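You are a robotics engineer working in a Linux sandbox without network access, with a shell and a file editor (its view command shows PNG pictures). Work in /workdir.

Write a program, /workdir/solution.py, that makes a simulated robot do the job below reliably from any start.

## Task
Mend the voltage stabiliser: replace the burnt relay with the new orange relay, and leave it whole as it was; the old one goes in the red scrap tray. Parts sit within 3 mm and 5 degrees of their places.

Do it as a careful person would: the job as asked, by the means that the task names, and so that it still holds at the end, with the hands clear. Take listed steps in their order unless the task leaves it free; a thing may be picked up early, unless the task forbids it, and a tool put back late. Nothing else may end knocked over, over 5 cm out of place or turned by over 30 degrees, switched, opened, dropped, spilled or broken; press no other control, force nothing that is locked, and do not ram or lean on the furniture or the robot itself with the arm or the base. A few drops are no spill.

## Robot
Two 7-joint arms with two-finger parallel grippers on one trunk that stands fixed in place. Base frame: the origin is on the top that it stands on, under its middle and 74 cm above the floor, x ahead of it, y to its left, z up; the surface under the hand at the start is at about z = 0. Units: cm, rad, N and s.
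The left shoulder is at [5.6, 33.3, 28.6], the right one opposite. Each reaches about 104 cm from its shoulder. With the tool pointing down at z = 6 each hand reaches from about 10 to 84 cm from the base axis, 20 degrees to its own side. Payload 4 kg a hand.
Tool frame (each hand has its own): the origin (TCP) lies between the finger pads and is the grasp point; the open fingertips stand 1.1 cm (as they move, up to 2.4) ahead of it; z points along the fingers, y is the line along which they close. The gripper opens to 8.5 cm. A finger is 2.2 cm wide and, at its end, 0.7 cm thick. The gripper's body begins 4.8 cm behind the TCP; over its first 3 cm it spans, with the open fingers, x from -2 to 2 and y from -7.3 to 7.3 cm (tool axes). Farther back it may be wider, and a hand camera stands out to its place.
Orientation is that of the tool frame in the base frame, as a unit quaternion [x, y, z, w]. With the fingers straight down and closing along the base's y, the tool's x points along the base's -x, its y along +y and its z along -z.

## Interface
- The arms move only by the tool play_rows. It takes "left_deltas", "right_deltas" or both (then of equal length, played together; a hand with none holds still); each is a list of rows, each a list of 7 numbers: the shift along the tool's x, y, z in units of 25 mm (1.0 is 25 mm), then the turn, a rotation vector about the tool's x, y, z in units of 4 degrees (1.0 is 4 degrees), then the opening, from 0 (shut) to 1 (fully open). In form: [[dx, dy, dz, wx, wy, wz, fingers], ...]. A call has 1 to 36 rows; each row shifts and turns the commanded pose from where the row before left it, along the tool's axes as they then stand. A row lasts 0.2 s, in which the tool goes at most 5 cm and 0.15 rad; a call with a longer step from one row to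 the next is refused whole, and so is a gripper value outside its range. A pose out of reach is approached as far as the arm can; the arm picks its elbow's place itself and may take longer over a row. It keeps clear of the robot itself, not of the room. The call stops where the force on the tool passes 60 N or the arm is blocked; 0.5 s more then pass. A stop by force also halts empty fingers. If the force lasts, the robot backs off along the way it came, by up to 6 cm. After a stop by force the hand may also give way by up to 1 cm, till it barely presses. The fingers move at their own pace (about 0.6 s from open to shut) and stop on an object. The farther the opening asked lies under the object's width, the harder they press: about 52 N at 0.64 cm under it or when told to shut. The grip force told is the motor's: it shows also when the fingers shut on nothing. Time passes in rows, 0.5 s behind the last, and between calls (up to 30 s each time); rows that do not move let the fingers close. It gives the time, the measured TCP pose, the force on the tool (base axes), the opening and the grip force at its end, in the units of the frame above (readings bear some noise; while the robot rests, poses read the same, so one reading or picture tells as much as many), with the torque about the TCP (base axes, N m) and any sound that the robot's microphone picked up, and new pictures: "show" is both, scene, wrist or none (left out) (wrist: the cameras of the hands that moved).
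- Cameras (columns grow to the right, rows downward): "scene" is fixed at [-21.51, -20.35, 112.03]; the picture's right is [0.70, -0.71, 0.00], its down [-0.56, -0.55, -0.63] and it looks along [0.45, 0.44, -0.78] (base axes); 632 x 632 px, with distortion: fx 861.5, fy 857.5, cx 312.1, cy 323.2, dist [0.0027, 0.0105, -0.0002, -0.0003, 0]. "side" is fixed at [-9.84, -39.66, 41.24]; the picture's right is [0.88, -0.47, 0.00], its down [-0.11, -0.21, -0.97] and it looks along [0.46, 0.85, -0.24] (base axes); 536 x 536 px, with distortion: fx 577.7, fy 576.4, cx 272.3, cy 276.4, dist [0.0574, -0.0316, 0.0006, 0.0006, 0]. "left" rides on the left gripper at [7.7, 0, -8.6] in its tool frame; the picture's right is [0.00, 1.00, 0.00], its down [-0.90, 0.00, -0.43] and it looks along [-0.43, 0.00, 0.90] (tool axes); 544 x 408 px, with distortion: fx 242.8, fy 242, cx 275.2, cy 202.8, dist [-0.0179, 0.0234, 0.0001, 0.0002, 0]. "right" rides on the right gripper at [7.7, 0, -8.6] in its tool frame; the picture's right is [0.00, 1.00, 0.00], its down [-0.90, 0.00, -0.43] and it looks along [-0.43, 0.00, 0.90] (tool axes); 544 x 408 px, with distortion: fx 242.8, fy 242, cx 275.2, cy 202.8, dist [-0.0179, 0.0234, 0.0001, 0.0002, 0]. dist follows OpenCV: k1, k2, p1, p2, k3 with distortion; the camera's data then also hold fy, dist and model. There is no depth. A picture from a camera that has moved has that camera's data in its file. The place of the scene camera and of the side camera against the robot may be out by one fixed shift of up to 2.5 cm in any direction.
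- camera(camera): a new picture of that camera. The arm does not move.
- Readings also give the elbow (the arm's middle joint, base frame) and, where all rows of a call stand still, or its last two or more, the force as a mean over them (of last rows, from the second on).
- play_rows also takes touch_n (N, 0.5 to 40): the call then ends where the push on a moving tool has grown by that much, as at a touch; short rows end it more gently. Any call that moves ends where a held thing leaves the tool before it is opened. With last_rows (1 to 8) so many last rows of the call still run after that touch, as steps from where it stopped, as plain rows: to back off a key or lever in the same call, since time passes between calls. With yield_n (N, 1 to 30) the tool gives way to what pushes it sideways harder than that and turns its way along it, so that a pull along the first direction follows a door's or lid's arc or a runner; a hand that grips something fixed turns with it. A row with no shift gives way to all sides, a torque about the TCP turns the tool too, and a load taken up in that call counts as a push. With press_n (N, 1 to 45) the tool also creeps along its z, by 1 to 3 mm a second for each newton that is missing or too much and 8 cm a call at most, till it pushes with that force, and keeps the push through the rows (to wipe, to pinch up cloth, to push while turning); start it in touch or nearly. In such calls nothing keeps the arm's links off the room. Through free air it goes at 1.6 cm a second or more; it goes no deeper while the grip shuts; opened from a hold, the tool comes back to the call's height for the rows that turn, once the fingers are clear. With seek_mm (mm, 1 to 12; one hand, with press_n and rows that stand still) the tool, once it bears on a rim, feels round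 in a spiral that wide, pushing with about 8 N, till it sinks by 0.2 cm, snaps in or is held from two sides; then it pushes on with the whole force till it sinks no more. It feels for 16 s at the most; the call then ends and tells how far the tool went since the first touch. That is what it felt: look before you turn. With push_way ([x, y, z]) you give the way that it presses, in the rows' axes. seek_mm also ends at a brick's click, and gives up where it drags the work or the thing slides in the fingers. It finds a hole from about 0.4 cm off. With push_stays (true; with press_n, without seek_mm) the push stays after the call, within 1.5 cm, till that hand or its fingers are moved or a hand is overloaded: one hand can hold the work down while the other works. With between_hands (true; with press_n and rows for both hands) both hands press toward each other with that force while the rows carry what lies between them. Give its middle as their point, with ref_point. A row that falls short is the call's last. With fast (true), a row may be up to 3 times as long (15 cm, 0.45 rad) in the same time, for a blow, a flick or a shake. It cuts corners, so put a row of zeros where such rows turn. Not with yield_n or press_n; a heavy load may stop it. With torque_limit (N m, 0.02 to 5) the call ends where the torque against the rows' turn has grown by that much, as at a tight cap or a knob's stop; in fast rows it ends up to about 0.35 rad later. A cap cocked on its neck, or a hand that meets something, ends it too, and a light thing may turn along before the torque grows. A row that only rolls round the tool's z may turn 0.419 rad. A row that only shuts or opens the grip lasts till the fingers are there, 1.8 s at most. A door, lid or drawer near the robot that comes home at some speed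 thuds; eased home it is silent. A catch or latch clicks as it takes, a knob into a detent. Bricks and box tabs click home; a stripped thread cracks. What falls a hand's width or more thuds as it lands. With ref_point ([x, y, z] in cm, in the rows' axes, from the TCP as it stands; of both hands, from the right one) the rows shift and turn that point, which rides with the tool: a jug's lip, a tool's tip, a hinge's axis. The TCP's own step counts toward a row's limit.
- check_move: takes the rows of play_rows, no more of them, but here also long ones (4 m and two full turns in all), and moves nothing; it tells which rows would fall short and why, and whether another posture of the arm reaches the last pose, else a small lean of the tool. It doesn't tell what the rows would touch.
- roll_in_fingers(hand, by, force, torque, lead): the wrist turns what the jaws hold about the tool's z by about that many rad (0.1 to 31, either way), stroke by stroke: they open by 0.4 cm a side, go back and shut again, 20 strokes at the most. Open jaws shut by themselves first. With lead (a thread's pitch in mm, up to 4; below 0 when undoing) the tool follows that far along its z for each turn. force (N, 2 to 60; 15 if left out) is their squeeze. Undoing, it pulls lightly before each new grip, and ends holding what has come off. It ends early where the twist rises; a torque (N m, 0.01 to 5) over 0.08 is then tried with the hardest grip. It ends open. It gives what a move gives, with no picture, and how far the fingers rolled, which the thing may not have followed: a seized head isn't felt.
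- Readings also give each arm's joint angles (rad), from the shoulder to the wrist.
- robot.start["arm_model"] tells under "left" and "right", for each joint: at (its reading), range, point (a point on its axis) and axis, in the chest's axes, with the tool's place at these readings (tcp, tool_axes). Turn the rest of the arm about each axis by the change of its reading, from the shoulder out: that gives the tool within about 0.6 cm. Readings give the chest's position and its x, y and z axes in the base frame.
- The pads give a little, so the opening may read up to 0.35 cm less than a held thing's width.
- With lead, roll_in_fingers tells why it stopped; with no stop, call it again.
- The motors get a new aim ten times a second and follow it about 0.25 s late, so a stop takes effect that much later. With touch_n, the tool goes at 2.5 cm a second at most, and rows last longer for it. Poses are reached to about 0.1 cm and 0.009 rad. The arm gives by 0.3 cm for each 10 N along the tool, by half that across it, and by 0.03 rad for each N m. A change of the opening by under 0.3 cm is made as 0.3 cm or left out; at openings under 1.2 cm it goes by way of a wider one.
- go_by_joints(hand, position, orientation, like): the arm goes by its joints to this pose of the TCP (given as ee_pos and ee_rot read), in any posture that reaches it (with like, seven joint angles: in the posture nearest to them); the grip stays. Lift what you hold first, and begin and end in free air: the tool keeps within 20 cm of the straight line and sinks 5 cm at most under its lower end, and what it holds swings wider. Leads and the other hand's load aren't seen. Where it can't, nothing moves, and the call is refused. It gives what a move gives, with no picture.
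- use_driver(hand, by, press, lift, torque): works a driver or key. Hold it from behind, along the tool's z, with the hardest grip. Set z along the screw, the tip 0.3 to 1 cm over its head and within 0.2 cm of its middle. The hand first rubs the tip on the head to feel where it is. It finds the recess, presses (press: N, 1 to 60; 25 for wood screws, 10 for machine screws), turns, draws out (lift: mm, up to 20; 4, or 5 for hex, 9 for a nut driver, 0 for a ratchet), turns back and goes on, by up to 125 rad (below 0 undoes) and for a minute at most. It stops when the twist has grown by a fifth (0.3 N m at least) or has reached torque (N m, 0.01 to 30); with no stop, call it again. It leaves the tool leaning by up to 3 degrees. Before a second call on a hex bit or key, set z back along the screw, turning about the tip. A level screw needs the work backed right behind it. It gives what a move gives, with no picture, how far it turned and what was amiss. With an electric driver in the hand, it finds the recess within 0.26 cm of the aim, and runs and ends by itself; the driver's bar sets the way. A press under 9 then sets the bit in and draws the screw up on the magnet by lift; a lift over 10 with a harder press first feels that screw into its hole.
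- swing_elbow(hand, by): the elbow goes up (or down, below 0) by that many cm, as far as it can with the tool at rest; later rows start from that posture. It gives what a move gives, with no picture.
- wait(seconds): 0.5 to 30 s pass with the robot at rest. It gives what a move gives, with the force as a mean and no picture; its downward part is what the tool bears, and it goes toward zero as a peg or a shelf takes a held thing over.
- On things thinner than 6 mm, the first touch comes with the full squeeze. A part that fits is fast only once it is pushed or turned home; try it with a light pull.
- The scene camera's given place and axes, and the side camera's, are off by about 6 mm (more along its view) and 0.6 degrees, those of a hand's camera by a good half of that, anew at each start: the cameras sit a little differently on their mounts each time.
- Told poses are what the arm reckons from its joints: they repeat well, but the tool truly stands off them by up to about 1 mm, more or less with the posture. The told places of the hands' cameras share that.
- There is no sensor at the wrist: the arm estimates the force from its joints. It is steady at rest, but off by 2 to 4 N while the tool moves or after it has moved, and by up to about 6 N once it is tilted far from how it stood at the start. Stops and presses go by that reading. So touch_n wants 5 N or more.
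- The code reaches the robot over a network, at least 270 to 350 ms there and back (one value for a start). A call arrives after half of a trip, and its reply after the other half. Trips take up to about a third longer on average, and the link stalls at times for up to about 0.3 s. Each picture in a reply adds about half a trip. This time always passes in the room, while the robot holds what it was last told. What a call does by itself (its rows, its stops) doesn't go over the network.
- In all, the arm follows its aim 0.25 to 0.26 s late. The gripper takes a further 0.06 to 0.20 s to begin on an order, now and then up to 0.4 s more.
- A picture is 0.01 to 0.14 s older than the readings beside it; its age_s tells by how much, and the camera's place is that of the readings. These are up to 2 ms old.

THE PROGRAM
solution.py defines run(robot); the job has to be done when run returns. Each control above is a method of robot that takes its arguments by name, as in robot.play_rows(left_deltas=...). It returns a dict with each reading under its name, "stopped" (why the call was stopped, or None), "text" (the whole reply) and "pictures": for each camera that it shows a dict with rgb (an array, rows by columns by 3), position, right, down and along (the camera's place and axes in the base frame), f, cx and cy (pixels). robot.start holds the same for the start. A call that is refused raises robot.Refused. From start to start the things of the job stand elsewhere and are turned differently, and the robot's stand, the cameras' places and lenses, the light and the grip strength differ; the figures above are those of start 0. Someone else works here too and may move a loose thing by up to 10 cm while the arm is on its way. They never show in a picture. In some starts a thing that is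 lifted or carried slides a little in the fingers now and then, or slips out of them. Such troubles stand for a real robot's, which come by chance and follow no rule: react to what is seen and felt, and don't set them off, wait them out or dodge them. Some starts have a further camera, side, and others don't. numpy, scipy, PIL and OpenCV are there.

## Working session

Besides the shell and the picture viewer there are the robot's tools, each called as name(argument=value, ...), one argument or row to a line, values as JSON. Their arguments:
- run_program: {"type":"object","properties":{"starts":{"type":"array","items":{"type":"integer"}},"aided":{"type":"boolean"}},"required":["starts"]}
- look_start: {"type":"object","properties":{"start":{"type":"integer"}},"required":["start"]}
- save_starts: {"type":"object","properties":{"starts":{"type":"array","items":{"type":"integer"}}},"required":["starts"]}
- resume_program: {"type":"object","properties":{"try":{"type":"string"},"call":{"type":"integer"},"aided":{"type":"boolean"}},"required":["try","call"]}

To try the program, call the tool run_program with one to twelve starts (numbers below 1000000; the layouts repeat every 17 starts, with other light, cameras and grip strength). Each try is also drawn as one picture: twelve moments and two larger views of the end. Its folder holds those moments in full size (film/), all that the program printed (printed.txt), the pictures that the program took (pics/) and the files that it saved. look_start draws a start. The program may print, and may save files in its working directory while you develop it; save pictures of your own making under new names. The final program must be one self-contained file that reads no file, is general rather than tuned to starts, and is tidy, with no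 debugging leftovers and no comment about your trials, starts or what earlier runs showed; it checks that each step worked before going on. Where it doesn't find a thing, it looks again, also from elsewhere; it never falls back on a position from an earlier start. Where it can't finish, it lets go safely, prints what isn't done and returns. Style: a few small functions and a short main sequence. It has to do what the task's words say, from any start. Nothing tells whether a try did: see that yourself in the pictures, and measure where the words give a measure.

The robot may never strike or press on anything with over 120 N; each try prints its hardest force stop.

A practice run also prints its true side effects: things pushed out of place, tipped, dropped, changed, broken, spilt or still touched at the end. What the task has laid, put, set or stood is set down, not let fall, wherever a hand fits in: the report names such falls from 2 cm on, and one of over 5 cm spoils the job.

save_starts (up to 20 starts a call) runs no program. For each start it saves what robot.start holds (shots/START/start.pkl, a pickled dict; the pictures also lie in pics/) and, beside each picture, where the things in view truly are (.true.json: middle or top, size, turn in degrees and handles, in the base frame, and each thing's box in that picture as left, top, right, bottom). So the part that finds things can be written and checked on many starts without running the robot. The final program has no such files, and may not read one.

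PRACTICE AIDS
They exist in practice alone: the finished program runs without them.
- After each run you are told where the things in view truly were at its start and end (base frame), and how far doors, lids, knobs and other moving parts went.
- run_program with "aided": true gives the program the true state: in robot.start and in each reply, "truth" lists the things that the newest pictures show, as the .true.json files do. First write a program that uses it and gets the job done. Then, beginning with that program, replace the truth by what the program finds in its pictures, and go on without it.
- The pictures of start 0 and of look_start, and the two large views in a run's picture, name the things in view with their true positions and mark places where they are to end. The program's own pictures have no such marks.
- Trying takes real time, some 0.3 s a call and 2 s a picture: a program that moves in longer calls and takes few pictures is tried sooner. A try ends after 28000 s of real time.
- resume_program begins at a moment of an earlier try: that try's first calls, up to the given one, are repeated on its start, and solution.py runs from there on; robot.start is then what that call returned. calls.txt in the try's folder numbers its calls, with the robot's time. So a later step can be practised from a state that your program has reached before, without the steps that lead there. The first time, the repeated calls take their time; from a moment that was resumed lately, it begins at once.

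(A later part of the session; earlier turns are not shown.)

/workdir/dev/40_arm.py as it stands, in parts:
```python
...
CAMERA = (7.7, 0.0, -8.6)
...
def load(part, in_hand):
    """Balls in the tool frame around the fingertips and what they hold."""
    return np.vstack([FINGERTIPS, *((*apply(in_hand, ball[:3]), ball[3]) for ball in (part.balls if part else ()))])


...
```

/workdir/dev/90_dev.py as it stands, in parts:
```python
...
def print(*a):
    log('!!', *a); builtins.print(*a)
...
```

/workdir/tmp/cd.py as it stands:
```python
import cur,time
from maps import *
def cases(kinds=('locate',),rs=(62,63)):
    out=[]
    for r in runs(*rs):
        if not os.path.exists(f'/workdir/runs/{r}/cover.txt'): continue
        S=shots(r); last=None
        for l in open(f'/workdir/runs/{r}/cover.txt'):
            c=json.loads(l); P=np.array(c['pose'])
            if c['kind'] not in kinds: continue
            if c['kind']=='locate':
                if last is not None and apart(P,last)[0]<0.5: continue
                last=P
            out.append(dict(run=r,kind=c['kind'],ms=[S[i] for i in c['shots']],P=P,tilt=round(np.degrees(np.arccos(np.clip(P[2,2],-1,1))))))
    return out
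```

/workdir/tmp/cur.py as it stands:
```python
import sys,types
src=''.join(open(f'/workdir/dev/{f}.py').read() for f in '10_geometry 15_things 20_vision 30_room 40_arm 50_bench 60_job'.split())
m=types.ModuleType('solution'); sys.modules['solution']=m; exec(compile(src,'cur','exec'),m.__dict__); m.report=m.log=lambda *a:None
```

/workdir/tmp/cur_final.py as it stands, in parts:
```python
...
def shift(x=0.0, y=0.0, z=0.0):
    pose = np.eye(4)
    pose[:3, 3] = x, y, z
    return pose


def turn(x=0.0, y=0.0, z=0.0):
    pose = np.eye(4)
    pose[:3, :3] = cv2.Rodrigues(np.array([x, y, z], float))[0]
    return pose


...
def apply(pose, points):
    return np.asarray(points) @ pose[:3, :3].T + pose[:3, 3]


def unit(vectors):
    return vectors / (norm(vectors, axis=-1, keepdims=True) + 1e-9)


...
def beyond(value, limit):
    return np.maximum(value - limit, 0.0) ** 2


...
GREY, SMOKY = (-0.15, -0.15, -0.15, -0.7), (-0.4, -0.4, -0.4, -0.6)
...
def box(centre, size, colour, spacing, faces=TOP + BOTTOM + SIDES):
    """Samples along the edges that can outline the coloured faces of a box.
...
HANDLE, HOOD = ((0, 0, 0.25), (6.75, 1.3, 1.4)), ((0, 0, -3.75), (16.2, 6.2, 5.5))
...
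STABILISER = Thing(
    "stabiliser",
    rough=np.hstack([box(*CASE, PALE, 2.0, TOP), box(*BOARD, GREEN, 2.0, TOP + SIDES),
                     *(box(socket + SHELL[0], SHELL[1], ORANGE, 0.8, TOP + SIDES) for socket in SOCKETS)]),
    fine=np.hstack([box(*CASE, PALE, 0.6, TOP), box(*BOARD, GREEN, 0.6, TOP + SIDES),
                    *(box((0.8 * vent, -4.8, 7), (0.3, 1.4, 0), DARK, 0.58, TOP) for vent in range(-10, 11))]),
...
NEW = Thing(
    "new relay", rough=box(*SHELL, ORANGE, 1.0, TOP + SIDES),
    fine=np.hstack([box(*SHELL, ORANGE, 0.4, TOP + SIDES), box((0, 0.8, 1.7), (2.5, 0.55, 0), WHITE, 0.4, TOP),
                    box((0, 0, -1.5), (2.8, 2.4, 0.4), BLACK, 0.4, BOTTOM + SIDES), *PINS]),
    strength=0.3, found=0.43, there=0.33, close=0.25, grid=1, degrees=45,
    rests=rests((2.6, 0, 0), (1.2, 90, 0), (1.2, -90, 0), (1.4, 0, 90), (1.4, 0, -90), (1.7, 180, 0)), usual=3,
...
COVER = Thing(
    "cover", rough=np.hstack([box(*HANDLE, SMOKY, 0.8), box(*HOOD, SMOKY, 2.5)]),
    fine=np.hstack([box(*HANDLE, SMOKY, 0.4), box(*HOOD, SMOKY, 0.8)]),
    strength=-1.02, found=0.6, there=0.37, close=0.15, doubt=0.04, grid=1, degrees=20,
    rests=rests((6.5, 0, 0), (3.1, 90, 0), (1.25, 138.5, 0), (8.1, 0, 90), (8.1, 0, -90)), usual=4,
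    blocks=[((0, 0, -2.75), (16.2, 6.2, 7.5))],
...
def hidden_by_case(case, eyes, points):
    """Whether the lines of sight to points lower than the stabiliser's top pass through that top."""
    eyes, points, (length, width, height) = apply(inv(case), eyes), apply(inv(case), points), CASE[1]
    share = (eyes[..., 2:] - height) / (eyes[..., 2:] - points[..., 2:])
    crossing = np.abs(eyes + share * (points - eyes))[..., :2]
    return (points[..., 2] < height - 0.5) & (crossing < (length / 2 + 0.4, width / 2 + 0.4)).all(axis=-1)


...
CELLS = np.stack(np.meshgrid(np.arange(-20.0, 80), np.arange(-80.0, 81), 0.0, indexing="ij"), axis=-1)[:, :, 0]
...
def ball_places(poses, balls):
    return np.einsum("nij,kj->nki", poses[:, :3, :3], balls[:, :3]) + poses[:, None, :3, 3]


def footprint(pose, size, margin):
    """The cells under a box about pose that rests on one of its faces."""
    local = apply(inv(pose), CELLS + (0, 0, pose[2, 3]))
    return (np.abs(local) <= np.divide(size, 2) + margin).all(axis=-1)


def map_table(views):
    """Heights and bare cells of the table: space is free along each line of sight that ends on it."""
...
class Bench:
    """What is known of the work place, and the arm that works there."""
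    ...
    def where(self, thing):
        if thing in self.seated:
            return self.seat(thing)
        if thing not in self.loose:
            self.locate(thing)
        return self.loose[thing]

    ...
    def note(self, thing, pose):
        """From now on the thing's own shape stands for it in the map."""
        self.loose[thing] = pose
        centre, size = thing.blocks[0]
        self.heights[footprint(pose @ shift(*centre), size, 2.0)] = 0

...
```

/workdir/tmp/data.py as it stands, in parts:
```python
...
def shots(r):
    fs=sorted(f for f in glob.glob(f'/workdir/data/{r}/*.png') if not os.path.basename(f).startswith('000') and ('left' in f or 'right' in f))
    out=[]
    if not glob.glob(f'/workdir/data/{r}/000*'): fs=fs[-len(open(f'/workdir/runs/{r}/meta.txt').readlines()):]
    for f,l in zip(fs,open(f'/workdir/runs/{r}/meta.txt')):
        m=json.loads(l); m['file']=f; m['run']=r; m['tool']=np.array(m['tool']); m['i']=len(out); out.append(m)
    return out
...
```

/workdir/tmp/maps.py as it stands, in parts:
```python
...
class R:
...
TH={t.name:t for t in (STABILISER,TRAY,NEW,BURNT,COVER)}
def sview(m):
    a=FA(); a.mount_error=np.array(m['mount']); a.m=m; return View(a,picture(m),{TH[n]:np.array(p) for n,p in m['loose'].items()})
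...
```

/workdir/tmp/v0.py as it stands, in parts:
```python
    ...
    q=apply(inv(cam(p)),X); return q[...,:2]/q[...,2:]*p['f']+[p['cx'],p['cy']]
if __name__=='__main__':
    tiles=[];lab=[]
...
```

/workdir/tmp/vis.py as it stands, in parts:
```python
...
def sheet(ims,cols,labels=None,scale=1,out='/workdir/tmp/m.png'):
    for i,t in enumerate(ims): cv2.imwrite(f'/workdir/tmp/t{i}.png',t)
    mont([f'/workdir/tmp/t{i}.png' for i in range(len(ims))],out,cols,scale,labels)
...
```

View /workdir/tmp/m.png

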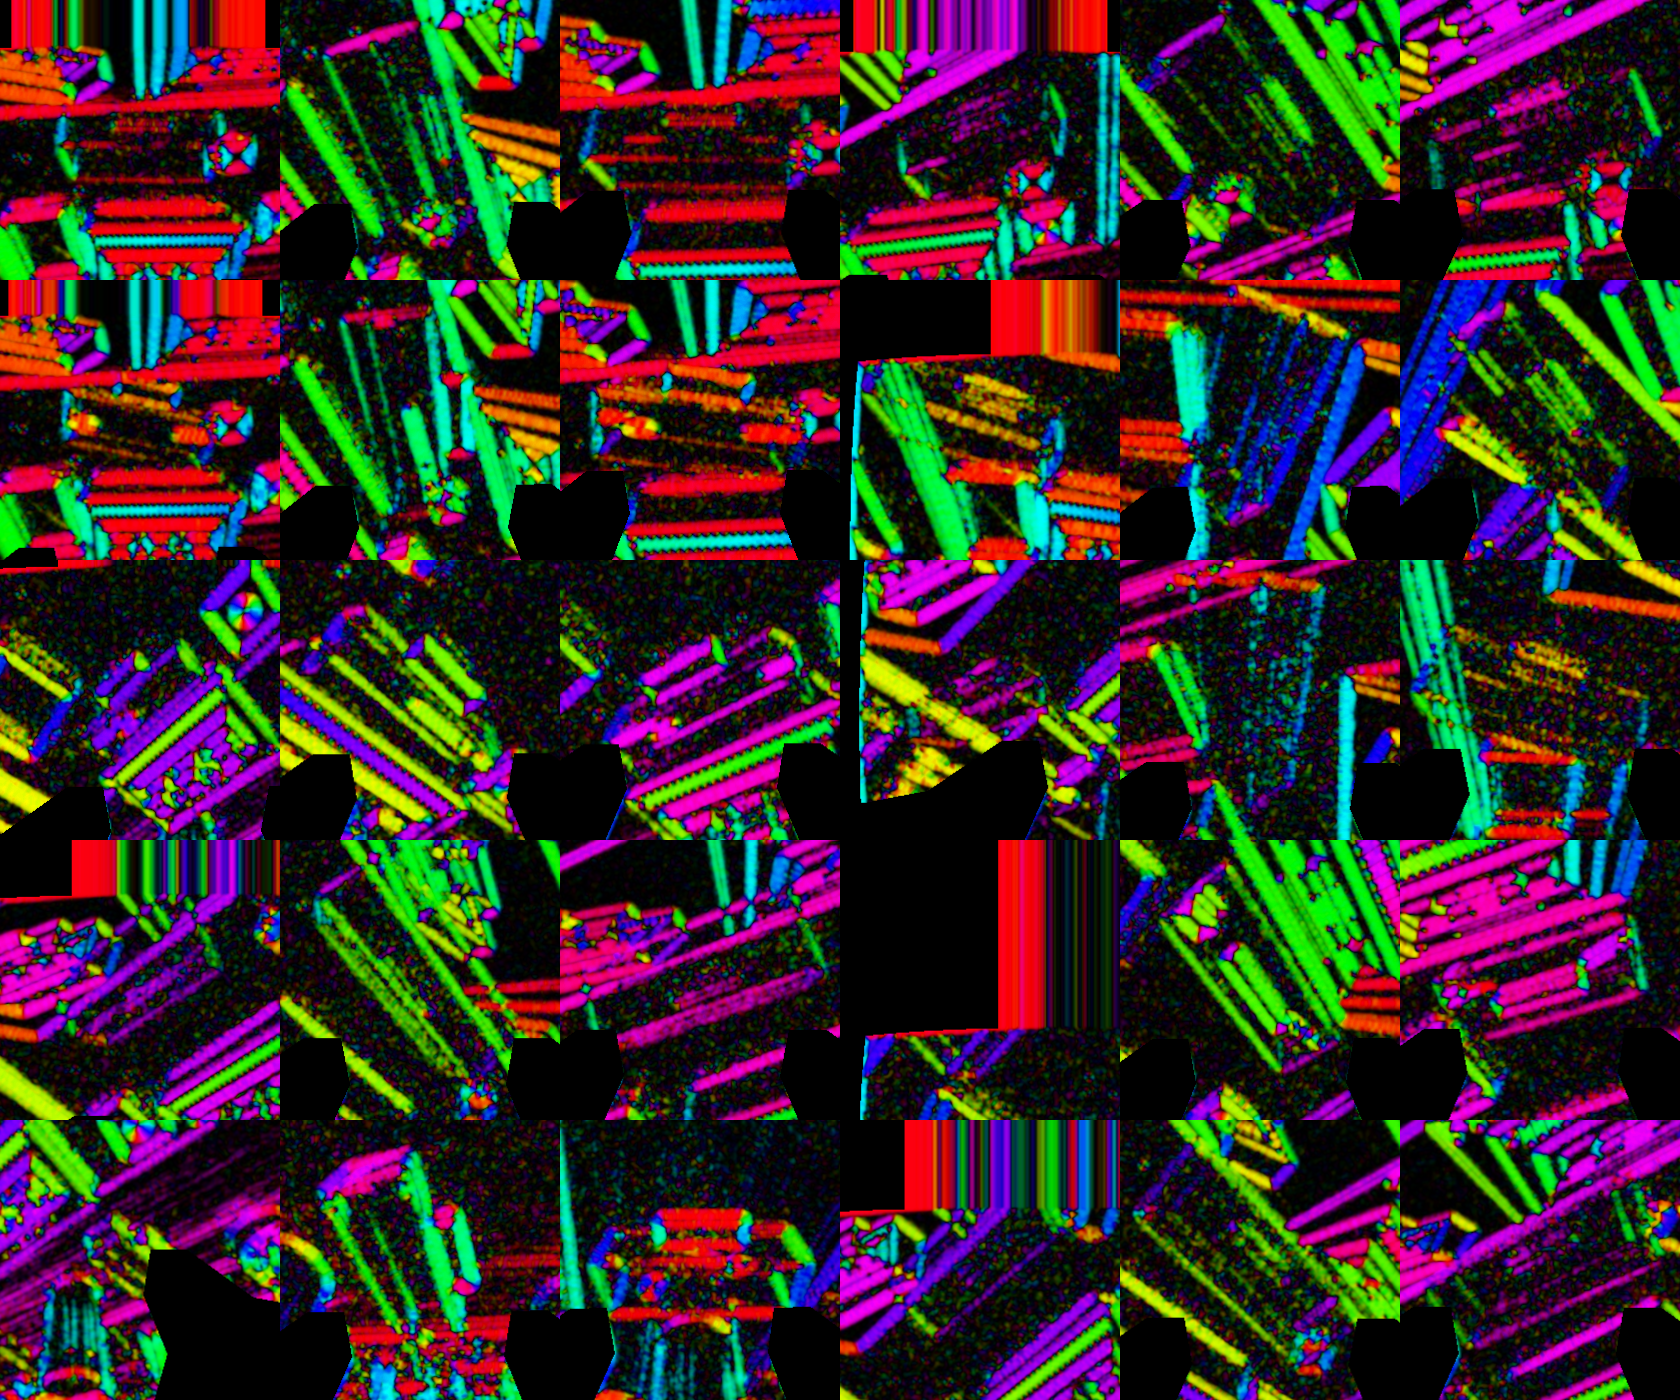

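```bash
cd /workdir/tmp && cat > sw.py <<'E'
from cd import *
from multiprocessing import Pool
MID=shift(z=-2.75)
CORN=np.array([np.add(c,np.multiply(k,sz)/2) for c,sz in (HANDLE,HOOD) for k in product((-1,1),repeat=3)])
def perr(P,T):
    P=np.reshape(P,(-1,4,4)); a=ball_places(P,CORN)
    return np.minimum(*[norm(a-apply(T@turn(z=y),CORN),axis=2).max(axis=1) for y in (0,np.pi)])
def bench_for(c):
    S=shots(c['run']); b=Bench(R()); b.arm,b.idle_arm=b.idle_arm,b.arm
    h,b.bare=map_table([sview(m) for m in S[:5] if m['tag'].startswith('survey')]); b.heights=np.minimum(b.heights,h)
    for n,p in c['ms'][0]['loose'].items():
        if n!='cover': b.note(TH[n],np.array(p))
    b.seated={NEW}; return b
def aim(ms):
    M=np.zeros((3,3)); r=np.zeros(3)
    for m in ms:
        T=m['tool']; o=apply(T,CAMERA); d=T[:3,:3]@unit(np.array([-.3,0,.95])); Q=np.eye(3)-np.outer(d,d); M+=Q; r+=Q@o
    return np.linalg.solve(M,r)
def cols(self,shape,poses,offsets):
    seen = self.seen(poses)
    eyes = -np.einsum("nij,ni->nj", seen[:, :3, :3], seen[:, :3, 3])
    along, front, side = (eyes @ shape[way].T - (shape["point"] * shape[way]).sum(axis=1) for way in ("along", "front", "side"))
    pose, sample = np.nonzero((front > 0) & (side <= 0) & (np.abs(along) < 0.9 * norm(eyes, axis=1)[:, None]))
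    points = np.einsum("nij,nj->ni", seen[pose, :3, :3], shape["point"][sample]) + seen[pose, :3, 3]
    across = unit(np.cross(points, np.einsum("nij,nj->ni", seen[pose, :3, :3], shape["along"][sample])))
    colours = self.sample(self.colours, points[:, None] + offsets[:, None] * across[:, None])
    if STABILISER in self.known: colours[hidden_by_case(self.seen(self.known[STABILISER]), (0, 0, 0), points)] = np.nan
    return colours,pose,sample
E
python - <<'E'
from sw import *
import matplotlib
E
python - <<'E'
from sw import *
C=cases(); D=[]
for c in C:
    for m in c['ms']:
        v=sview(m); co,_,sm=cols(v,COVER.fine,c['P'][None],np.array([-.3,-.15,.15,.3]))
        ok=np.isfinite(co).all(axis=(1,2)); L=np.log(co[ok,:,:3]+8); hood=COVER.fine['point'][sm[ok],2]<-.9
        D.append(np.c_[L[:,:2].mean(1)-L[:,2:].mean(1),hood,hood*0+c['tilt'],co[ok,3,:3]])
D=np.vstack(D); ims=[]
for hood in (1,0):
  for f in (lambda d:d[:,0]-d[:,2],lambda d:d[:,0]+d[:,2]-2*d[:,1]):
    im=np.full((600,700,3),255,np.uint8); d=D[D[:,3]==hood]
    for t in np.arange(-1,1,.1): cv2.line(im,(int(450+t*500),0),(int(450+t*500),600),(220,)*3 if abs(t)>.01 else (0,0,0)); cv2.line(im,(0,int(300-t*700)),(700,int(300-t*700)),(220,)*3 if abs(t)>.01 else (0,0,0))
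    for x,y,k in zip(d[:,1],f(d),d[:,5:]): cv2.circle(im,(int(450+x*500),int(300-y*700)),1,tuple(map(int,k[::-1])),-1)
    ims.append(im)
sheet(ims,2)
E
```

```text
Traceback (most recent call last):
  File "<stdin>", line 2, in <module>
ModuleNotFoundError: No module named 'matplotlib'
```

View /workdir/tmp/m.png

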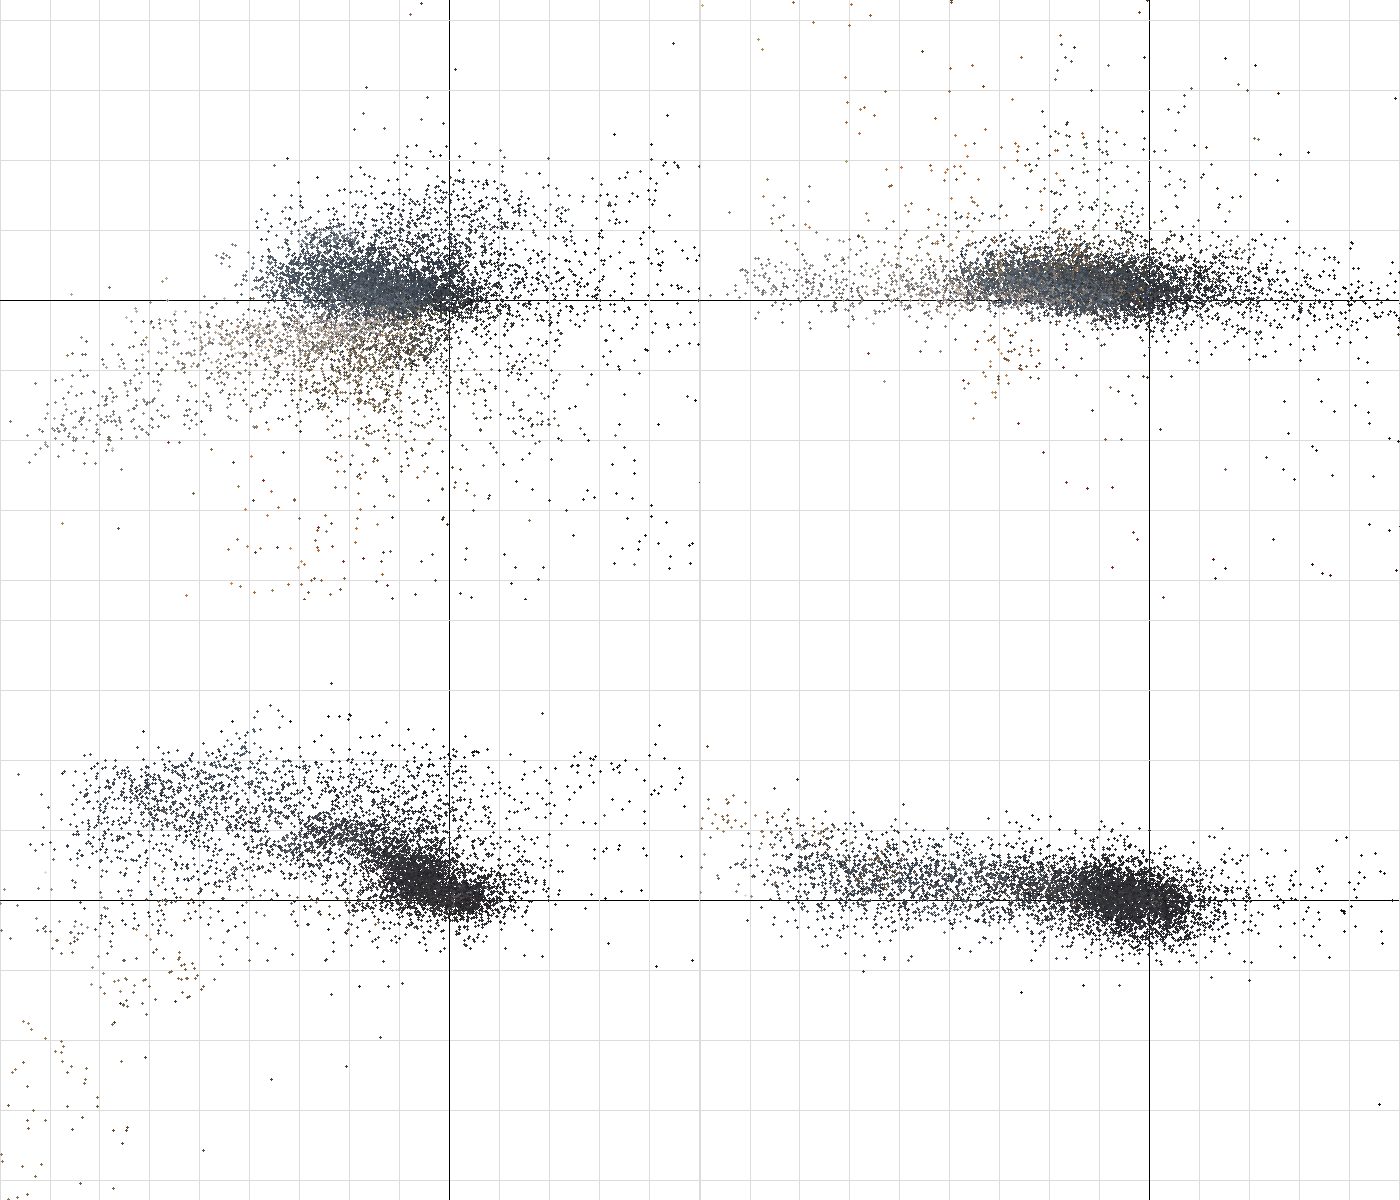

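```bash
cd /workdir/tmp && cat > sw2.py <<'E'
from sw import *
rng=np.random.default_rng(0)
OFF=np.array([-1,-.4,.4,1])
def feats(co):
    L=np.log(co[...,:3]+8); far=L[:,0]-L[:,3]; near=L[:,1]-L[:,2]; d=(far+near)/2
    dark=-d[:,1]; sharp=-(near-.4*far)[:,1]; mag=d[:,0]+d[:,2]-2*d[:,1]; hue=d[:,0]-d[:,2]
    g=1/(1+(hue/.15)**4+(mag/.12)**4+(dark/.6)**4); t=np.tanh
    sat=(co[:,2:,3].mean(1)-co[:,:2,3].mean(1))/(co[...,:3].mean(axis=(1,2))+25)
    return np.nan_to_num(np.stack([t(dark/.08),t(sharp/.03),t(mag/.03),t(sat/.05),g*t(dark/.08),g*t(sharp/.03),g*t(mag/.03),g*t(sat/.05),1-g],1))
def F(views,shape,poses,reach):
    grp=np.where(shape['point'][:,2]>-.9,0,2)+(np.abs(shape['along'][:,0])<.5); out=0
    for v in views:
        co,p,sm=cols(v,shape,poses,OFF*reach); f=feats(co); k=p*4+grp[sm]; n=np.bincount(k,None,len(poses)*4)+1e-9
        out=out+np.stack([np.bincount(k,x,len(poses)*4)/n for x in f.T],1).reshape(len(poses),4,-1)
    return out/len(views)
def score(views,shape,poses,reach,W):
    return np.concatenate([(F(views,shape,poses[i:i+1000],reach)*W).sum(axis=(1,2)) for i in range(0,len(poses),1000)])
def jiggle(P,s):
    J=np.tile(np.eye(4),(len(P),1,1)); k=rng.normal(size=(len(P),6))*s*rng.uniform(.2,1,(len(P),1))
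    J[:,:3,3]=k[:,:3]; J[:,:3,:3]=Rotation.from_rotvec(k[:,3:]/(4,8,8)).as_matrix(); return P@MID@J@inv(MID)
def support(b):
    H=np.zeros(CELLS.shape[:2])
    for t,P in b.loose.items():
        for c,sz in t.blocks:
            Q=P@shift(*c); f=footprint(Q,sz,0.0 if t is STABILISER else .4); H[f]=np.maximum(H[f],Q[2,3]+np.abs(Q[2,:3])@sz/2)
    return H
PTS=np.unique(COVER.rough['point'].round(2),axis=0)[::2]
def gap(H,P):
    q=ball_places(P,PTS); i=np.int32(np.round(q[...,:2]-CELLS[0,0,:2])).clip(0,(99,160)); return (q[...,2]-H[i[...,0],i[...,1]]).min(axis=1)
def seeds(H,near,n):
    roll=np.where(rng.random(n)<.6,rng.choice(np.radians([0,90,138.5]),n),rng.uniform(0,np.pi,n))
    P=np.tile(np.eye(4),(n,1,1)); P[:,:3,:3]=Rotation.from_euler('xz',np.c_[roll,rng.uniform(0,2*np.pi,n)]).as_matrix(); P[:,:2,3]=near[:2]+rng.uniform(-19,19,(n,2))
    P=P@inv(MID); P[:,2,3]-=gap(H,P); return P
def distinct(P,sc,n,r):
    sc=sc.copy(); k=[]
    while len(k)<n and sc.max()>-9: i=sc.argmax(); k.append(i); sc[perr(P,P[i])<r]=-10
    return P[k]
def climb(V,shape,P,reach,W,H,steps,m=12):
    for s_ in steps:
        Q=np.concatenate([P[:,None],jiggle(np.repeat(P,m,0),s_).reshape(len(P),m,4,4)],1); q=Q.reshape(-1,4,4)
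        sc=(score(V,shape,q,reach,W)-.05*np.sqrt(beyond(np.abs(gap(H,q)),.5))).reshape(len(P),-1); P=Q[np.arange(len(P)),sc.argmax(1)]
    return P,sc.max(1)
W0=np.zeros((4,9)); W0[:2,[0,3]]=.09; W0[2:,[4,5,6]]=.105
def one(a):
    i,W=a; c=C[i]; t=time.time(); b=bench_for(c); H=support(b); V=[sview(m) for m in c['ms']]
    P=seeds(H,aim(c['ms'][:3]),30000); sc=score(V[:3],COVER.rough,P,1.2,W); k=np.argsort(-sc)[:1500]; P=distinct(P[k],sc[k],120,2.5)
    P,sc=climb(V[:3],COVER.rough,P,.8,W,H,[1,1,.8,.8,.6,.6]); P=distinct(P,sc,30,2); e3=perr(P,c['P'])
    P=np.concatenate([P,[c['P']@shift(*HOOD[0])@turn(r)@inv(shift(*HOOD[0])) for r in np.arange(0,6.2,np.pi/4)]])
    P,sc=climb(V,COVER.rough,P,.5,W,H,[.6,.5,.4,.4,.3,.3]);P,sc=climb(V,COVER.fine,P,.35,W,H,[.3,.2,.2,.15,.15,.1])
    e=perr(P,c['P']); good=e<1; bad=e>2; j=np.where(bad,sc,-9).argmax()
    print(i,c['tilt'],f"rank3 {np.nonzero(e3<2)[0][:1]} true {sc[good].max(initial=0):.2f} err {e[sc.argmax()]:.1f} false {sc[j]:.2f} ({e[j]:.0f}) {time.time()-t:.0f}s",flush=True)
    return dict(i=i,P=P,e=e,F=F(V,COVER.fine,P,.35),F3=F(V[:3],COVER.rough,P,.8),gap=gap(H,P))
C=cases()
if __name__=='__main__':
    W=np.load(sys.argv[2]) if len(sys.argv)>2 else W0
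    with Pool(2) as p: pickle.dump(p.map(one,[(i,W) for i in range(len(C))],1),open(sys.argv[1],'wb'))
E
OMP_NUM_THREADS=1 OPENBLAS_NUM_THREADS=1 timeout 570 python sw2.py n0.pkl
```

```text
1 150 rank3 [0] true 0.54 err 0.5 false 0.35 (7) 7s
0 138 rank3 [0] true 0.46 err 0.5 false 0.40 (7) 8s
3 138 rank3 [0] true 0.50 err 0.3 false 0.34 (3) 7s
2 138 rank3 [0] true 0.42 err 0.4 false 0.36 (3) 7s
4 138 rank3 [0] true 0.41 err 0.8 false 0.33 (7) 8s
5 90 rank3 [0] true 0.46 err 0.8 false 0.33 (4) 8s
6 90 rank3 [0] true 0.42 err 0.6 false 0.30 (4) 8s
7 138 rank3 [0] true 0.33 err 0.8 false 0.24 (6) 8s
8 150 rank3 [0] true 0.47 err 0.5 false 0.31 (3) 8s
9 90 rank3 [0] true 0.56 err 0.3 false 0.36 (2) 8s
10 0 rank3 [] true 0.47 err 0.6 false 0.22 (7) 7s
11 0 rank3 [0] true 0.67 err 0.3 false 0.35 (8) 8s
12 90 rank3 [] true 0.00 err 1.0 false 0.35 (8) 8s
13 90 rank3 [0] true 0.50 err 0.3 false 0.31 (2) 8s
14 90 rank3 [0] true 0.43 err 0.8 false 0.33 (2) 8s
15 90 rank3 [0] true 0.48 err 0.5 false 0.37 (5) 8s
16 148 rank3 [0] true 0.47 err 0.2 false 0.32 (3) 8s
17 145 rank3 [0] true 0.50 err 0.8 false 0.36 (7) 8s
18 0 rank3 [0] true 0.49 err 0.4 false 0.29 (7) 8s
19 150 rank3 [0] true 0.46 err 0.5 false 0.31 (2) 8s
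20 150 rank3 [0] true 0.49 err 0.5 false 0.38 (7) 7s
21 0 rank3 [0] true 0.62 err 0.5 false 0.30 (7) 8s
22 138 rank3 [0] true 0.34 err 0.7 false 0.25 (7) 7s
23 138 rank3 [0] true 0.36 err 0.6 false 0.29 (7) 7s
24 180 rank3 [0] true 0.40 err 0.5 false 0.26 (9) 7s
```

```bash
cd /workdir/tmp && cat > lw.py <<'E'
import pickle,sys,numpy as np
from scipy.optimize import minimize
from scipy.special import logsumexp
np.set_printoptions(precision=3,suppress=True,linewidth=200)
D=[d for f in sys.argv[1:] for d in pickle.load(open(f,'rb'))]
def tf(W,T=1e-4):
    o=[]
    for d in D:
        s=(d['F']*W).sum((1,2))-.05*np.maximum(np.abs(d['gap'])-.5,0); o.append((T*logsumexp(s[d['e']<1.1]/T),T*logsumexp(s[d['e']>2]/T)))
    return np.array(o)
def rep(n,W):
    o=tf(W); m=o[:,0]-o[:,1]; print(n,'true',np.sort(o[:,0])[[0,1,2,5,12]],'false',np.sort(o[:,1])[[-1,-2,-3,-6,-13]],'margin',np.sort(m)[[0,1,2,5,12]])
def loss(w):
    W=w.reshape(4,9); W=W/np.abs(W).sum(); o=tf(W,.01); th=(o[:,0].mean()+o[:,1].mean())/2-.02
    return np.log1p(np.exp(-(o[:,0]-o[:,1])/.05)).mean()+np.log1p(np.exp(-(o[:,0]-th)/.04)).mean()+np.log1p(np.exp((o[:,1]-th)/.04)).mean()+1.0*(W**2).sum()
W0=np.zeros((4,9)); W0[:2,[0,3]]=.09; W0[2:,[4,5,6]]=.105; rep('W0',W0)
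W=minimize(loss,W0.ravel()+.002,method='L-BFGS-B',options=dict(maxiter=40)).x.reshape(4,9); W/=np.abs(W).sum(); print(W); rep('fit',W)
for n,h,o,g in (('same 456',[4,5,6],[4,5,6],(1,1,1,1)),('same 56',[5,6],[5,6],(1,1,1,1)),('same 5',[5],[5],(1,1,1,1)),('same 567',[5,6,7],[5,6,7],(1,1,1,1)),('same 567 w',[5,6,7],[5,6,7],(1,1,2,2)),('same 567 len',[5,6,7],[5,6,7],(3,1,3,1.5)),('13 56',[1,3],[5,6],(1,1,2,2)),('13 567',[1,3],[5,6,7],(1,1,2,2)),('03 56',[0,3],[5,6],(1,1,2,2)),('123',[1,2,3],[1,2,3],(1,1,2,2)),('same 57',[5,7],[5,7],(1,1,2,2))):
    W=np.zeros((4,9)); W[:2,h]=1/len(h); W[2:,o]=1/len(o); W*=np.array(g)[:,None]/sum(g); rep(n,W)
E
python lw.py n0.pkl
```

```text
W0 true [0.334 0.343 0.358 0.409 0.469] false [0.4   0.377 0.375 0.357 0.328] margin [0.019 0.056 0.058 0.093 0.136]
[[ 0.016 -0.     0.008 -0.     0.018  0.     0.001 -0.    -0.002]
 [ 0.145  0.055  0.     0.111  0.043  0.     0.     0.011  0.   ]
 [ 0.001  0.07   0.     0.014  0.02   0.068  0.039  0.    -0.   ]
 [ 0.075  0.103  0.028  0.001  0.067  0.103  0.     0.    -0.   ]]
fit true [0.378 0.385 0.393 0.458 0.505] false [0.37  0.366 0.356 0.348 0.316] margin [0.035 0.111 0.114 0.135 0.193]
same 456 true [0.191 0.214 0.223 0.277 0.302] false [0.306 0.295 0.29  0.265 0.233] margin [-0.027  0.022  0.031  0.045  0.083]
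same 56 true [0.097 0.115 0.141 0.191 0.263] false [0.286 0.255 0.245 0.211 0.165] margin [-0.038 -0.032 -0.008  0.017  0.089]
same 5 true [-0.001  0.002  0.125  0.2    0.292] false [0.355 0.285 0.244 0.228 0.184] margin [-0.127 -0.086 -0.039  0.031  0.097]
same 567 true [0.171 0.177 0.18  0.258 0.297] false [0.274 0.26  0.256 0.234 0.186] margin [-0.018 -0.011  0.028  0.032  0.108]
same 567 w true [0.154 0.183 0.195 0.272 0.321] false [0.329 0.323 0.305 0.287 0.239] margin [-0.013 -0.008  0.015  0.028  0.085]
same 567 len true [0.133 0.163 0.174 0.23  0.277] false [0.321 0.3   0.27  0.247 0.186] margin [-0.036 -0.03  -0.005  0.036  0.075]
13 56 true [0.206 0.226 0.24  0.303 0.393] false [0.348 0.308 0.307 0.291 0.241] margin [-0.069  0.034  0.042  0.057  0.141]
13 567 true [0.214 0.217 0.218 0.332 0.402] false [0.335 0.326 0.312 0.294 0.245] margin [-0.071  0.024  0.038  0.043  0.136]
03 56 true [0.295 0.308 0.311 0.379 0.431] false [0.34  0.336 0.335 0.319 0.282] margin [-0.003  0.063  0.077  0.089  0.152]
123 true [0.214 0.233 0.245 0.36  0.417] false [0.4   0.367 0.353 0.326 0.29 ] margin [-0.078  0.023  0.027  0.053  0.111]
same 57 true [0.133 0.2   0.205 0.278 0.352] false [0.359 0.326 0.324 0.285 0.238] margin [-0.05  -0.003  0.021  0.039  0.102]
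```

```bash
cd /workdir/tmp && cat > tv.py <<'E'
from sw2 import *
def ebox(c,sz,n,m):
    s_=box((0,0,0),(m,n,n),SMOKY,1); s_['point']=s_['point']/(m,n,n)*sz+c; return s_
D=[d for f in sys.argv[1:] for d in pickle.load(open(f,'rb'))]
SH={'4/4 8/8':np.hstack([ebox(*HANDLE,4,4),ebox(*HOOD,8,8)]),'4/4 6/10':np.hstack([ebox(*HANDLE,4,4),ebox(*HOOD,6,10)]),'tall':np.hstack([ebox((0,0,0),(6.9,1.35,1.95),4,4),ebox(*HOOD,6,10)]),'fine':COVER.fine}
t=np.tanh
def votes(co):
    S=co@SMOKY/(co[...,:3].mean(axis=(1,2))+25)[:,None]; far=S[:,0]-S[:,3]; near=S[:,1]-S[:,2]
    L=np.log(co[...,:3]+8); d=L[:,0]-L[:,3]; g=1/(1+(np.ptp(d,axis=1)/.2)**4)
    a=(t(far/.1)+t(near/.1))/2; sh=t((near-.4*far)/.04); s2=t((near-.25*far)/.05); s3=t((near-.25*far)/.03); mg=t((d[:,0]+d[:,2]-2*d[:,1])/.03)
    return dict(old=a,old05=(t(far/.05)+t(near/.05))/2,oldsharp=(a+sh)/2,s2=s2,s3=s3,g_old=g*a,g_s2=g*s2,g_s3=g*s3,g_mag=g*(.8*s2+.2*mg))
def job(d):
    V=[sview(m) for m in C[d['i']]['ms']]; P=d['P']; o={}
    for sn,sh in SH.items():
      for reach in (.35,):
        for v in V:
            co,p,sm=cols(v,sh,P,OFF*reach)
            for n,x in votes(co).items(): o[sn,reach,n]=o.get((sn,reach,n),0)+np.bincount(p,np.nan_to_num(x),len(P))/np.bincount(p,None,len(P))/len(V)
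    pen=.05*np.maximum(np.abs(d['gap'])-.5,0)
    return {k:((x-pen)[d['e']<1.1].max(),(x-pen)[d['e']>2].max()) for k,x in o.items()}
with Pool(2) as p: O=p.map(job,D)
np.set_printoptions(precision=2)
for k in O[0]:
    o=np.array([x[k] for x in O]); m=o[:,0]-o[:,1]; print(k,'true',np.sort(o[:,0])[[0,1,2,5,12]],'false',np.sort(o[:,1])[[-1,-2,-3,-6,-13]],'margin',np.sort(m)[[0,1,2,5,12]])
E
OMP_NUM_THREADS=1 python tv.py n0.pkl
```

```text
('4/4 8/8', 0.35, 'old') true [0.47 0.47 0.48 0.49 0.59] false [0.55 0.51 0.51 0.48 0.43] margin [0.02 0.06 0.07 0.09 0.16]
('4/4 8/8', 0.35, 'old05') true [0.51 0.53 0.54 0.56 0.65] false [0.62 0.57 0.56 0.54 0.51] margin [-0.03  0.03  0.05  0.1   0.15]
('4/4 8/8', 0.35, 'oldsharp') true [0.28 0.34 0.37 0.4  0.5 ] false [0.42 0.41 0.41 0.38 0.33] margin [-0.02  0.04  0.08  0.1   0.18]
('4/4 8/8', 0.35, 's2') true [0.27 0.38 0.4  0.42 0.52] false [0.44 0.44 0.43 0.42 0.37] margin [-0.02  0.05  0.07  0.09  0.2 ]
('4/4 8/8', 0.35, 's3') true [0.29 0.43 0.43 0.46 0.57] false [0.49 0.47 0.47 0.44 0.39] margin [-0.01  0.05  0.06  0.1   0.21]
('4/4 8/8', 0.35, 'g_old') true [0.37 0.41 0.42 0.43 0.48] false [0.53 0.48 0.48 0.44 0.4 ] margin [-0.03  0.02  0.03  0.07  0.11]
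('4/4 8/8', 0.35, 'g_s2') true [0.21 0.27 0.33 0.36 0.47] false [0.42 0.42 0.42 0.4  0.33] margin [-0.02  0.01  0.03  0.09  0.12]
('4/4 8/8', 0.35, 'g_s3') true [0.23 0.29 0.36 0.4  0.52] false [0.47 0.45 0.44 0.43 0.36] margin [-0.03 -0.02  0.03  0.08  0.13]
('4/4 8/8', 0.35, 'g_mag') true [0.23 0.29 0.31 0.34 0.45] false [0.4  0.4  0.39 0.36 0.32] margin [0.   0.01 0.03 0.07 0.13]
('4/4 6/10', 0.35, 'old') true [0.43 0.45 0.45 0.48 0.59] false [0.53 0.52 0.52 0.47 0.45] margin [-0.02  0.02  0.04  0.09  0.14]
('4/4 6/10', 0.35, 'old05') true [0.48 0.51 0.52 0.53 0.64] false [0.59 0.57 0.57 0.54 0.5 ] margin [-0.08  0.01  0.05  0.1   0.15]
('4/4 6/10', 0.35, 'oldsharp') true [0.27 0.33 0.37 0.4  0.48] false [0.4  0.4  0.4  0.36 0.32] margin [-0.05  0.07  0.08  0.1   0.19]
('4/4 6/10', 0.35, 's2') true [0.26 0.36 0.39 0.41 0.5 ] false [0.44 0.42 0.42 0.4  0.34] margin [-0.07  0.06  0.06  0.08  0.2 ]
('4/4 6/10', 0.35, 's3') true [0.28 0.41 0.42 0.46 0.56] false [0.48 0.46 0.45 0.42 0.38] margin [-0.06  0.04  0.08  0.1   0.21]
('4/4 6/10', 0.35, 'g_old') true [0.34 0.37 0.39 0.42 0.51] false [0.5  0.5  0.49 0.45 0.39] margin [-0.07 -0.01  0.02  0.05  0.1 ]
('4/4 6/10', 0.35, 'g_s2') true [0.21 0.25 0.31 0.35 0.46] false [0.41 0.41 0.4  0.36 0.33] margin [-0.06 -0.01  0.05  0.08  0.13]
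('4/4 6/10', 0.35, 'g_s3') true [0.23 0.27 0.36 0.39 0.49] false [0.46 0.44 0.43 0.41 0.36] margin [-0.07 -0.03  0.04  0.08  0.14]
('4/4 6/10', 0.35, 'g_mag') true [0.22 0.27 0.29 0.33 0.44] false [0.39 0.39 0.38 0.34 0.3 ] margin [-0.02  0.01  0.05  0.08  0.13]
('tall', 0.35, 'old') true [0.43 0.45 0.45 0.52 0.61] false [0.55 0.54 0.53 0.49 0.42] margin [-0.05  0.05  0.06  0.12  0.17]
('tall', 0.35, 'old05') true [0.48 0.51 0.52 0.58 0.68] false [0.61 0.59 0.56 0.54 0.49] margin [-0.02  0.02  0.03  0.13  0.17]
('tall', 0.35, 'oldsharp') true [0.25 0.35 0.37 0.39 0.52] false [0.41 0.4  0.4  0.37 0.31] margin [-0.09  0.03  0.09  0.11  0.2 ]
('tall', 0.35, 's2') true [0.25 0.38 0.38 0.43 0.55] false [0.45 0.43 0.43 0.4  0.33] margin [-0.11  0.01  0.09  0.11  0.22]
('tall', 0.35, 's3') true [0.27 0.41 0.42 0.47 0.59] false [0.49 0.47 0.47 0.42 0.37] margin [-0.11  0.02  0.1   0.13  0.25]
('tall', 0.35, 'g_old') true [0.37 0.37 0.38 0.45 0.53] false [0.52 0.5  0.49 0.45 0.37] margin [-0.01 -0.    0.01  0.1   0.13]
('tall', 0.35, 'g_s2') true [0.19 0.29 0.31 0.35 0.46] false [0.42 0.41 0.41 0.37 0.32] margin [-0.08  0.04  0.05  0.1   0.19]
('tall', 0.35, 'g_s3') true [0.21 0.32 0.34 0.4  0.5 ] false [0.45 0.45 0.43 0.39 0.35] margin [-0.07  0.05  0.05  0.1   0.19]
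('tall', 0.35, 'g_mag') true [0.2  0.3  0.31 0.33 0.43] false [0.4  0.39 0.38 0.34 0.31] margin [-0.06  0.05  0.06  0.1   0.15]
('fine', 0.35, 'old') true [0.36 0.39 0.4  0.43 0.54] false [0.6  0.59 0.58 0.5  0.44] margin [-0.13 -0.04 -0.04  0.02  0.1 ]
('fine', 0.35, 'old05') true [0.4  0.45 0.46 0.5  0.59] false [0.65 0.65 0.62 0.56 0.51] margin [-0.19 -0.08 -0.08  0.03  0.12]
('fine', 0.35, 'oldsharp') true [0.21 0.26 0.3  0.34 0.41] false [0.48 0.44 0.42 0.34 0.3 ] margin [-0.1  -0.01  0.    0.06  0.12]
('fine', 0.35, 's2') true [0.19 0.27 0.27 0.37 0.42] false [0.51 0.49 0.45 0.35 0.31] margin [-0.12 -0.04 -0.04  0.07  0.14]
('fine', 0.35, 's3') true [0.21 0.28 0.3  0.4  0.46] false [0.53 0.52 0.51 0.38 0.35] margin [-0.11 -0.07 -0.05  0.07  0.15]
('fine', 0.35, 'g_old') true [0.31 0.33 0.33 0.36 0.45] false [0.57 0.55 0.54 0.45 0.4 ] margin [-0.15 -0.1  -0.08  0.01  0.06]
('fine', 0.35, 'g_s2') true [0.17 0.17 0.23 0.32 0.38] false [0.46 0.43 0.42 0.32 0.29] margin [-0.08 -0.05 -0.05  0.05  0.1 ]
('fine', 0.35, 'g_s3') true [0.18 0.18 0.26 0.35 0.42] false [0.5  0.48 0.46 0.37 0.32] margin [-0.08 -0.07 -0.06  0.04  0.11]
('fine', 0.35, 'g_mag') true [0.18 0.2  0.22 0.31 0.37] false [0.43 0.41 0.4  0.33 0.27] margin [-0.06 -0.03 -0.02  0.05  0.09]
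```

```bash
cd /workdir && cp -r dev old/dev_063 && sed -n 1,24p dev/15_things.py >/dev/null; grep -n "DEV" dev/[1-6]*.py | cut -c1-190; sed -n 88,185p dev/50_bench.py
```

```text
dev/40_arm.py:191:            log('   unwound', np.array(joints), np.array(self.read("joint angles")))  # DEV
dev/40_arm.py:271:        log('   grip?', round(costs[index], 1), arm.polar(at @ grip), goal[:3, 3], arm.polar(goal @ grip))  # DEV
dev/50_bench.py:129:                if len(poses) < 5: report('   guess', thing, score, pose)  # DEV
dev/50_bench.py:159:        log('   mount', self.arm.mount_error[:3], np.degrees(self.arm.mount_error[3:]))  # DEV
dev/50_bench.py:160:        self.tried = fits  # DEV
dev/50_bench.py:173:            report('inspect', thing, *fits[-1])  # DEV
dev/50_bench.py:194:        report('check', thing, likeness(views, thing.fine, pose[None], 0.2, thing.there)[0], pose)  # DEV
dev/50_bench.py:204:        report('confirm', thing, likeness(views, thing.fine, self.loose[thing][None], 0.4, thing.close)[0], self.loose[thing])  # DEV
dev/60_job.py:60:    log('   set', arm.pose()[:3, 3] - tool[:3, 3])  # DEV
dev/60_job.py:97:    log('   touch', arm.pose()[:3, 3] - tool[:3, 3], arm.sounds)  # DEV
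dev/60_job.py:100:        log('   NO SNAP', arm.pose()[:3, 3] - tool[:3, 3], arm.sounds)  # DEV
dev/60_job.py:105:    log('   pressed', arm.pose()[:3, 3] - tool[:3, 3], arm.sounds)  # DEV
dev/60_job.py:107:    log('   eased', arm.pose()[:3, 3] - tool[:3, 3], arm.read('ft_force'))  # DEV
dev/60_job.py:137:    log('   orange', orange)  # DEV
        return arm.look(self.loose)

    def places(self, thing, near):
        """Where a thing may rest: on or beside the bare table and, if it is a part, on other things."""
        heights, cells = self.room().heights, np.s_[::thing.grid, ::thing.grid]
        if near is None:
            open_cells = ndimage.distance_transform_edt(~self.bare) < (5 if thing.holds else 12)
            return CELLS[cells][open_cells[cells]]
        close = norm(CELLS[..., :2] - near[:2, 3], axis=-1) < 18
        layers = [(heights < 8, 0.0)]
        if thing.holds:
            on_case = footprint(self.where(STABILISER) @ shift(*CASE[0]), CASE[1], 3)
            layers += [(heights < 8, 2.0), *((on_case, level) for level in (5.0, 7.4, 9.5, 11.5))]
        return np.vstack([CELLS[cells][(close & layer)[cells]] + (0, 0, level) for layer, level in layers])

    def vacant(self, thing, poses):
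        """For each pose, whether a part can be there: outside the table, the case and the other parts."""
        if not thing.holds:
            return np.ones(len(poses), bool)
        work = self.where(STABILISER)
        outline = ball_places(inv(work) @ poses, thing.rough["point"][::5])
        sunk = (np.abs(outline - CASE[0]) < np.divide(CASE[1], 2) - 0.6).all(axis=2) | (outline[..., 2] < -0.6)
        filled = (SOCKETS[:, 0] != self.seats[NEW][0, 3]) | bool(self.seated - {COVER})
        taken = np.vstack([apply(work, SOCKETS[filled]), *self.false_leads,
                           *(pose[:3, 3] for part, pose in self.loose.items() if part.holds)])
        return ~sunk.any(axis=1) & (norm(poses[:, None, :3, 3] - taken, axis=2) > 2.4).all(axis=1)

    def fits(self, thing, views, rest, places, tries, play):
        poses = placed(spun([rest], thing.degrees), places)
        fits = find(views, thing, poses[self.vacant(thing, poses)], tries, play)
        return [(score, pose) for score, pose in fits if self.vacant(thing, pose[None])[0]]

    def guesses(self, thing, views, places):
        """A few poses at which the views show something like the thing, the likeliest first."""
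        fits, poses = [], []
        for rest in thing.rests[:thing.usual]:
            fits += self.fits(thing, views, rest, coloured(views, thing, rest, places), 12,
                              ANYHOW if places[:, 2].any() else ON_ITS_LEVEL)
        for score, pose in sorted(fits, key=lambda fit: -fit[0]):
            if score > 0.2 and all(apart(pose, other)[0] > 2.5 for other in poses):
                poses.append(pose)
                if len(poses) < 5: report('   guess', thing, score, pose)  # DEV
        return poses[:3]

    def inspect(self, thing, guess, earlier_views):
        """Fit a thing, in whichever way it rests, to close pictures from two sides."""
        point = apply(guess, thing.fine["point"].mean(axis=0))
        views = [self.close_view(point, twist, 21 if thing.holds else 25) for twist in (1.3, -1.3)]
        if thing is STABILISER:
            return self.calibrate(views, earlier_views, guess)
        if thing is COVER:
            guess = best_roll(views, guess)[1]
        below = (*guess[:2, 3], TRAY_FLOOR * self.in_tray(guess))
        ways = [(shift(*-guess[:3, 3]) @ guess, guess[:3, 3], ANYHOW, thing.doubt)]
        for index, rest in enumerate(thing.rests):
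            rare = 0.1 * (index >= thing.usual)
            ways += [(rest, below, ON_ITS_LEVEL, rare), (rest, (guess - rest)[:3, 3], ANYHOW, rare + thing.doubt)]
        return best((score - doubt, pose) for rest, place, play, doubt in ways
                    for score, pose in self.fits(thing, views, rest, around(place, 2, 1), 8, play))

    def calibrate(self, views, earlier_views, guess):
        """Fit the stabiliser together with the camera's mount, from places all along its row of relays."""
        fits = []
        for along in np.arange(-6, 6.1, 0.5):
            self.arm.mount_error = np.zeros(6)
            pose = refine(views, STABILISER.rough, guess @ shift(along), WITH_MOUNT, (1.2, 0.6))
            pose = refine(earlier_views + views, STABILISER.fine, pose, WITH_MOUNT, (0.4, 0.4))
            score, pose = best(match(views, STABILISER, way_round) for way_round in spun_in_place(pose, 180))
            doubt = 0.01 * beyond(np.abs(self.arm.mount_error / WITH_MOUNT[6:]), 2.0).sum()
            fits.append((score - doubt, pose, self.arm.mount_error))
        score, pose, self.arm.mount_error = best(fits)
        log('   mount', self.arm.mount_error[:3], np.degrees(self.arm.mount_error[3:]))  # DEV
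        self.tried = fits  # DEV
        return score, pose

    def locate(self, thing):
        """Seek a thing about the place where it was lost, or else all over the table."""
        near = next(self.searches[thing]) if thing in self.searches else None
        if near is None:
            views = self.overview or self.survey()
        else:
            views = [self.close_view(np.array([*near[:2, 3], 7]), twist, 29) for twist in (-1.4, 0, 1.4)]
        fits = []
        for guess in self.guesses(thing, views, self.places(thing, near)):
            fits.append(self.inspect(thing, guess, views))
            report('inspect', thing, *fits[-1])  # DEV
            if fits[-1][0] > thing.found + 0.15:
                break
            if fits[-1][0] < thing.found - 0.12:
                self.false_leads.append(guess[:3, 3])
        score, pose = best(fits)
        if score < thing.found:
            raise Lost(thing, None, "was not found")
        self.false_leads.clear()
        if thing is COVER and near is not None and pose[2, 2] > 0.9 and pose[:, 0] @ near[:, 0] < 0:
            pose = pose @ turn(z=np.pi)  # its two ends look alike
        self.note(thing, pose)
```

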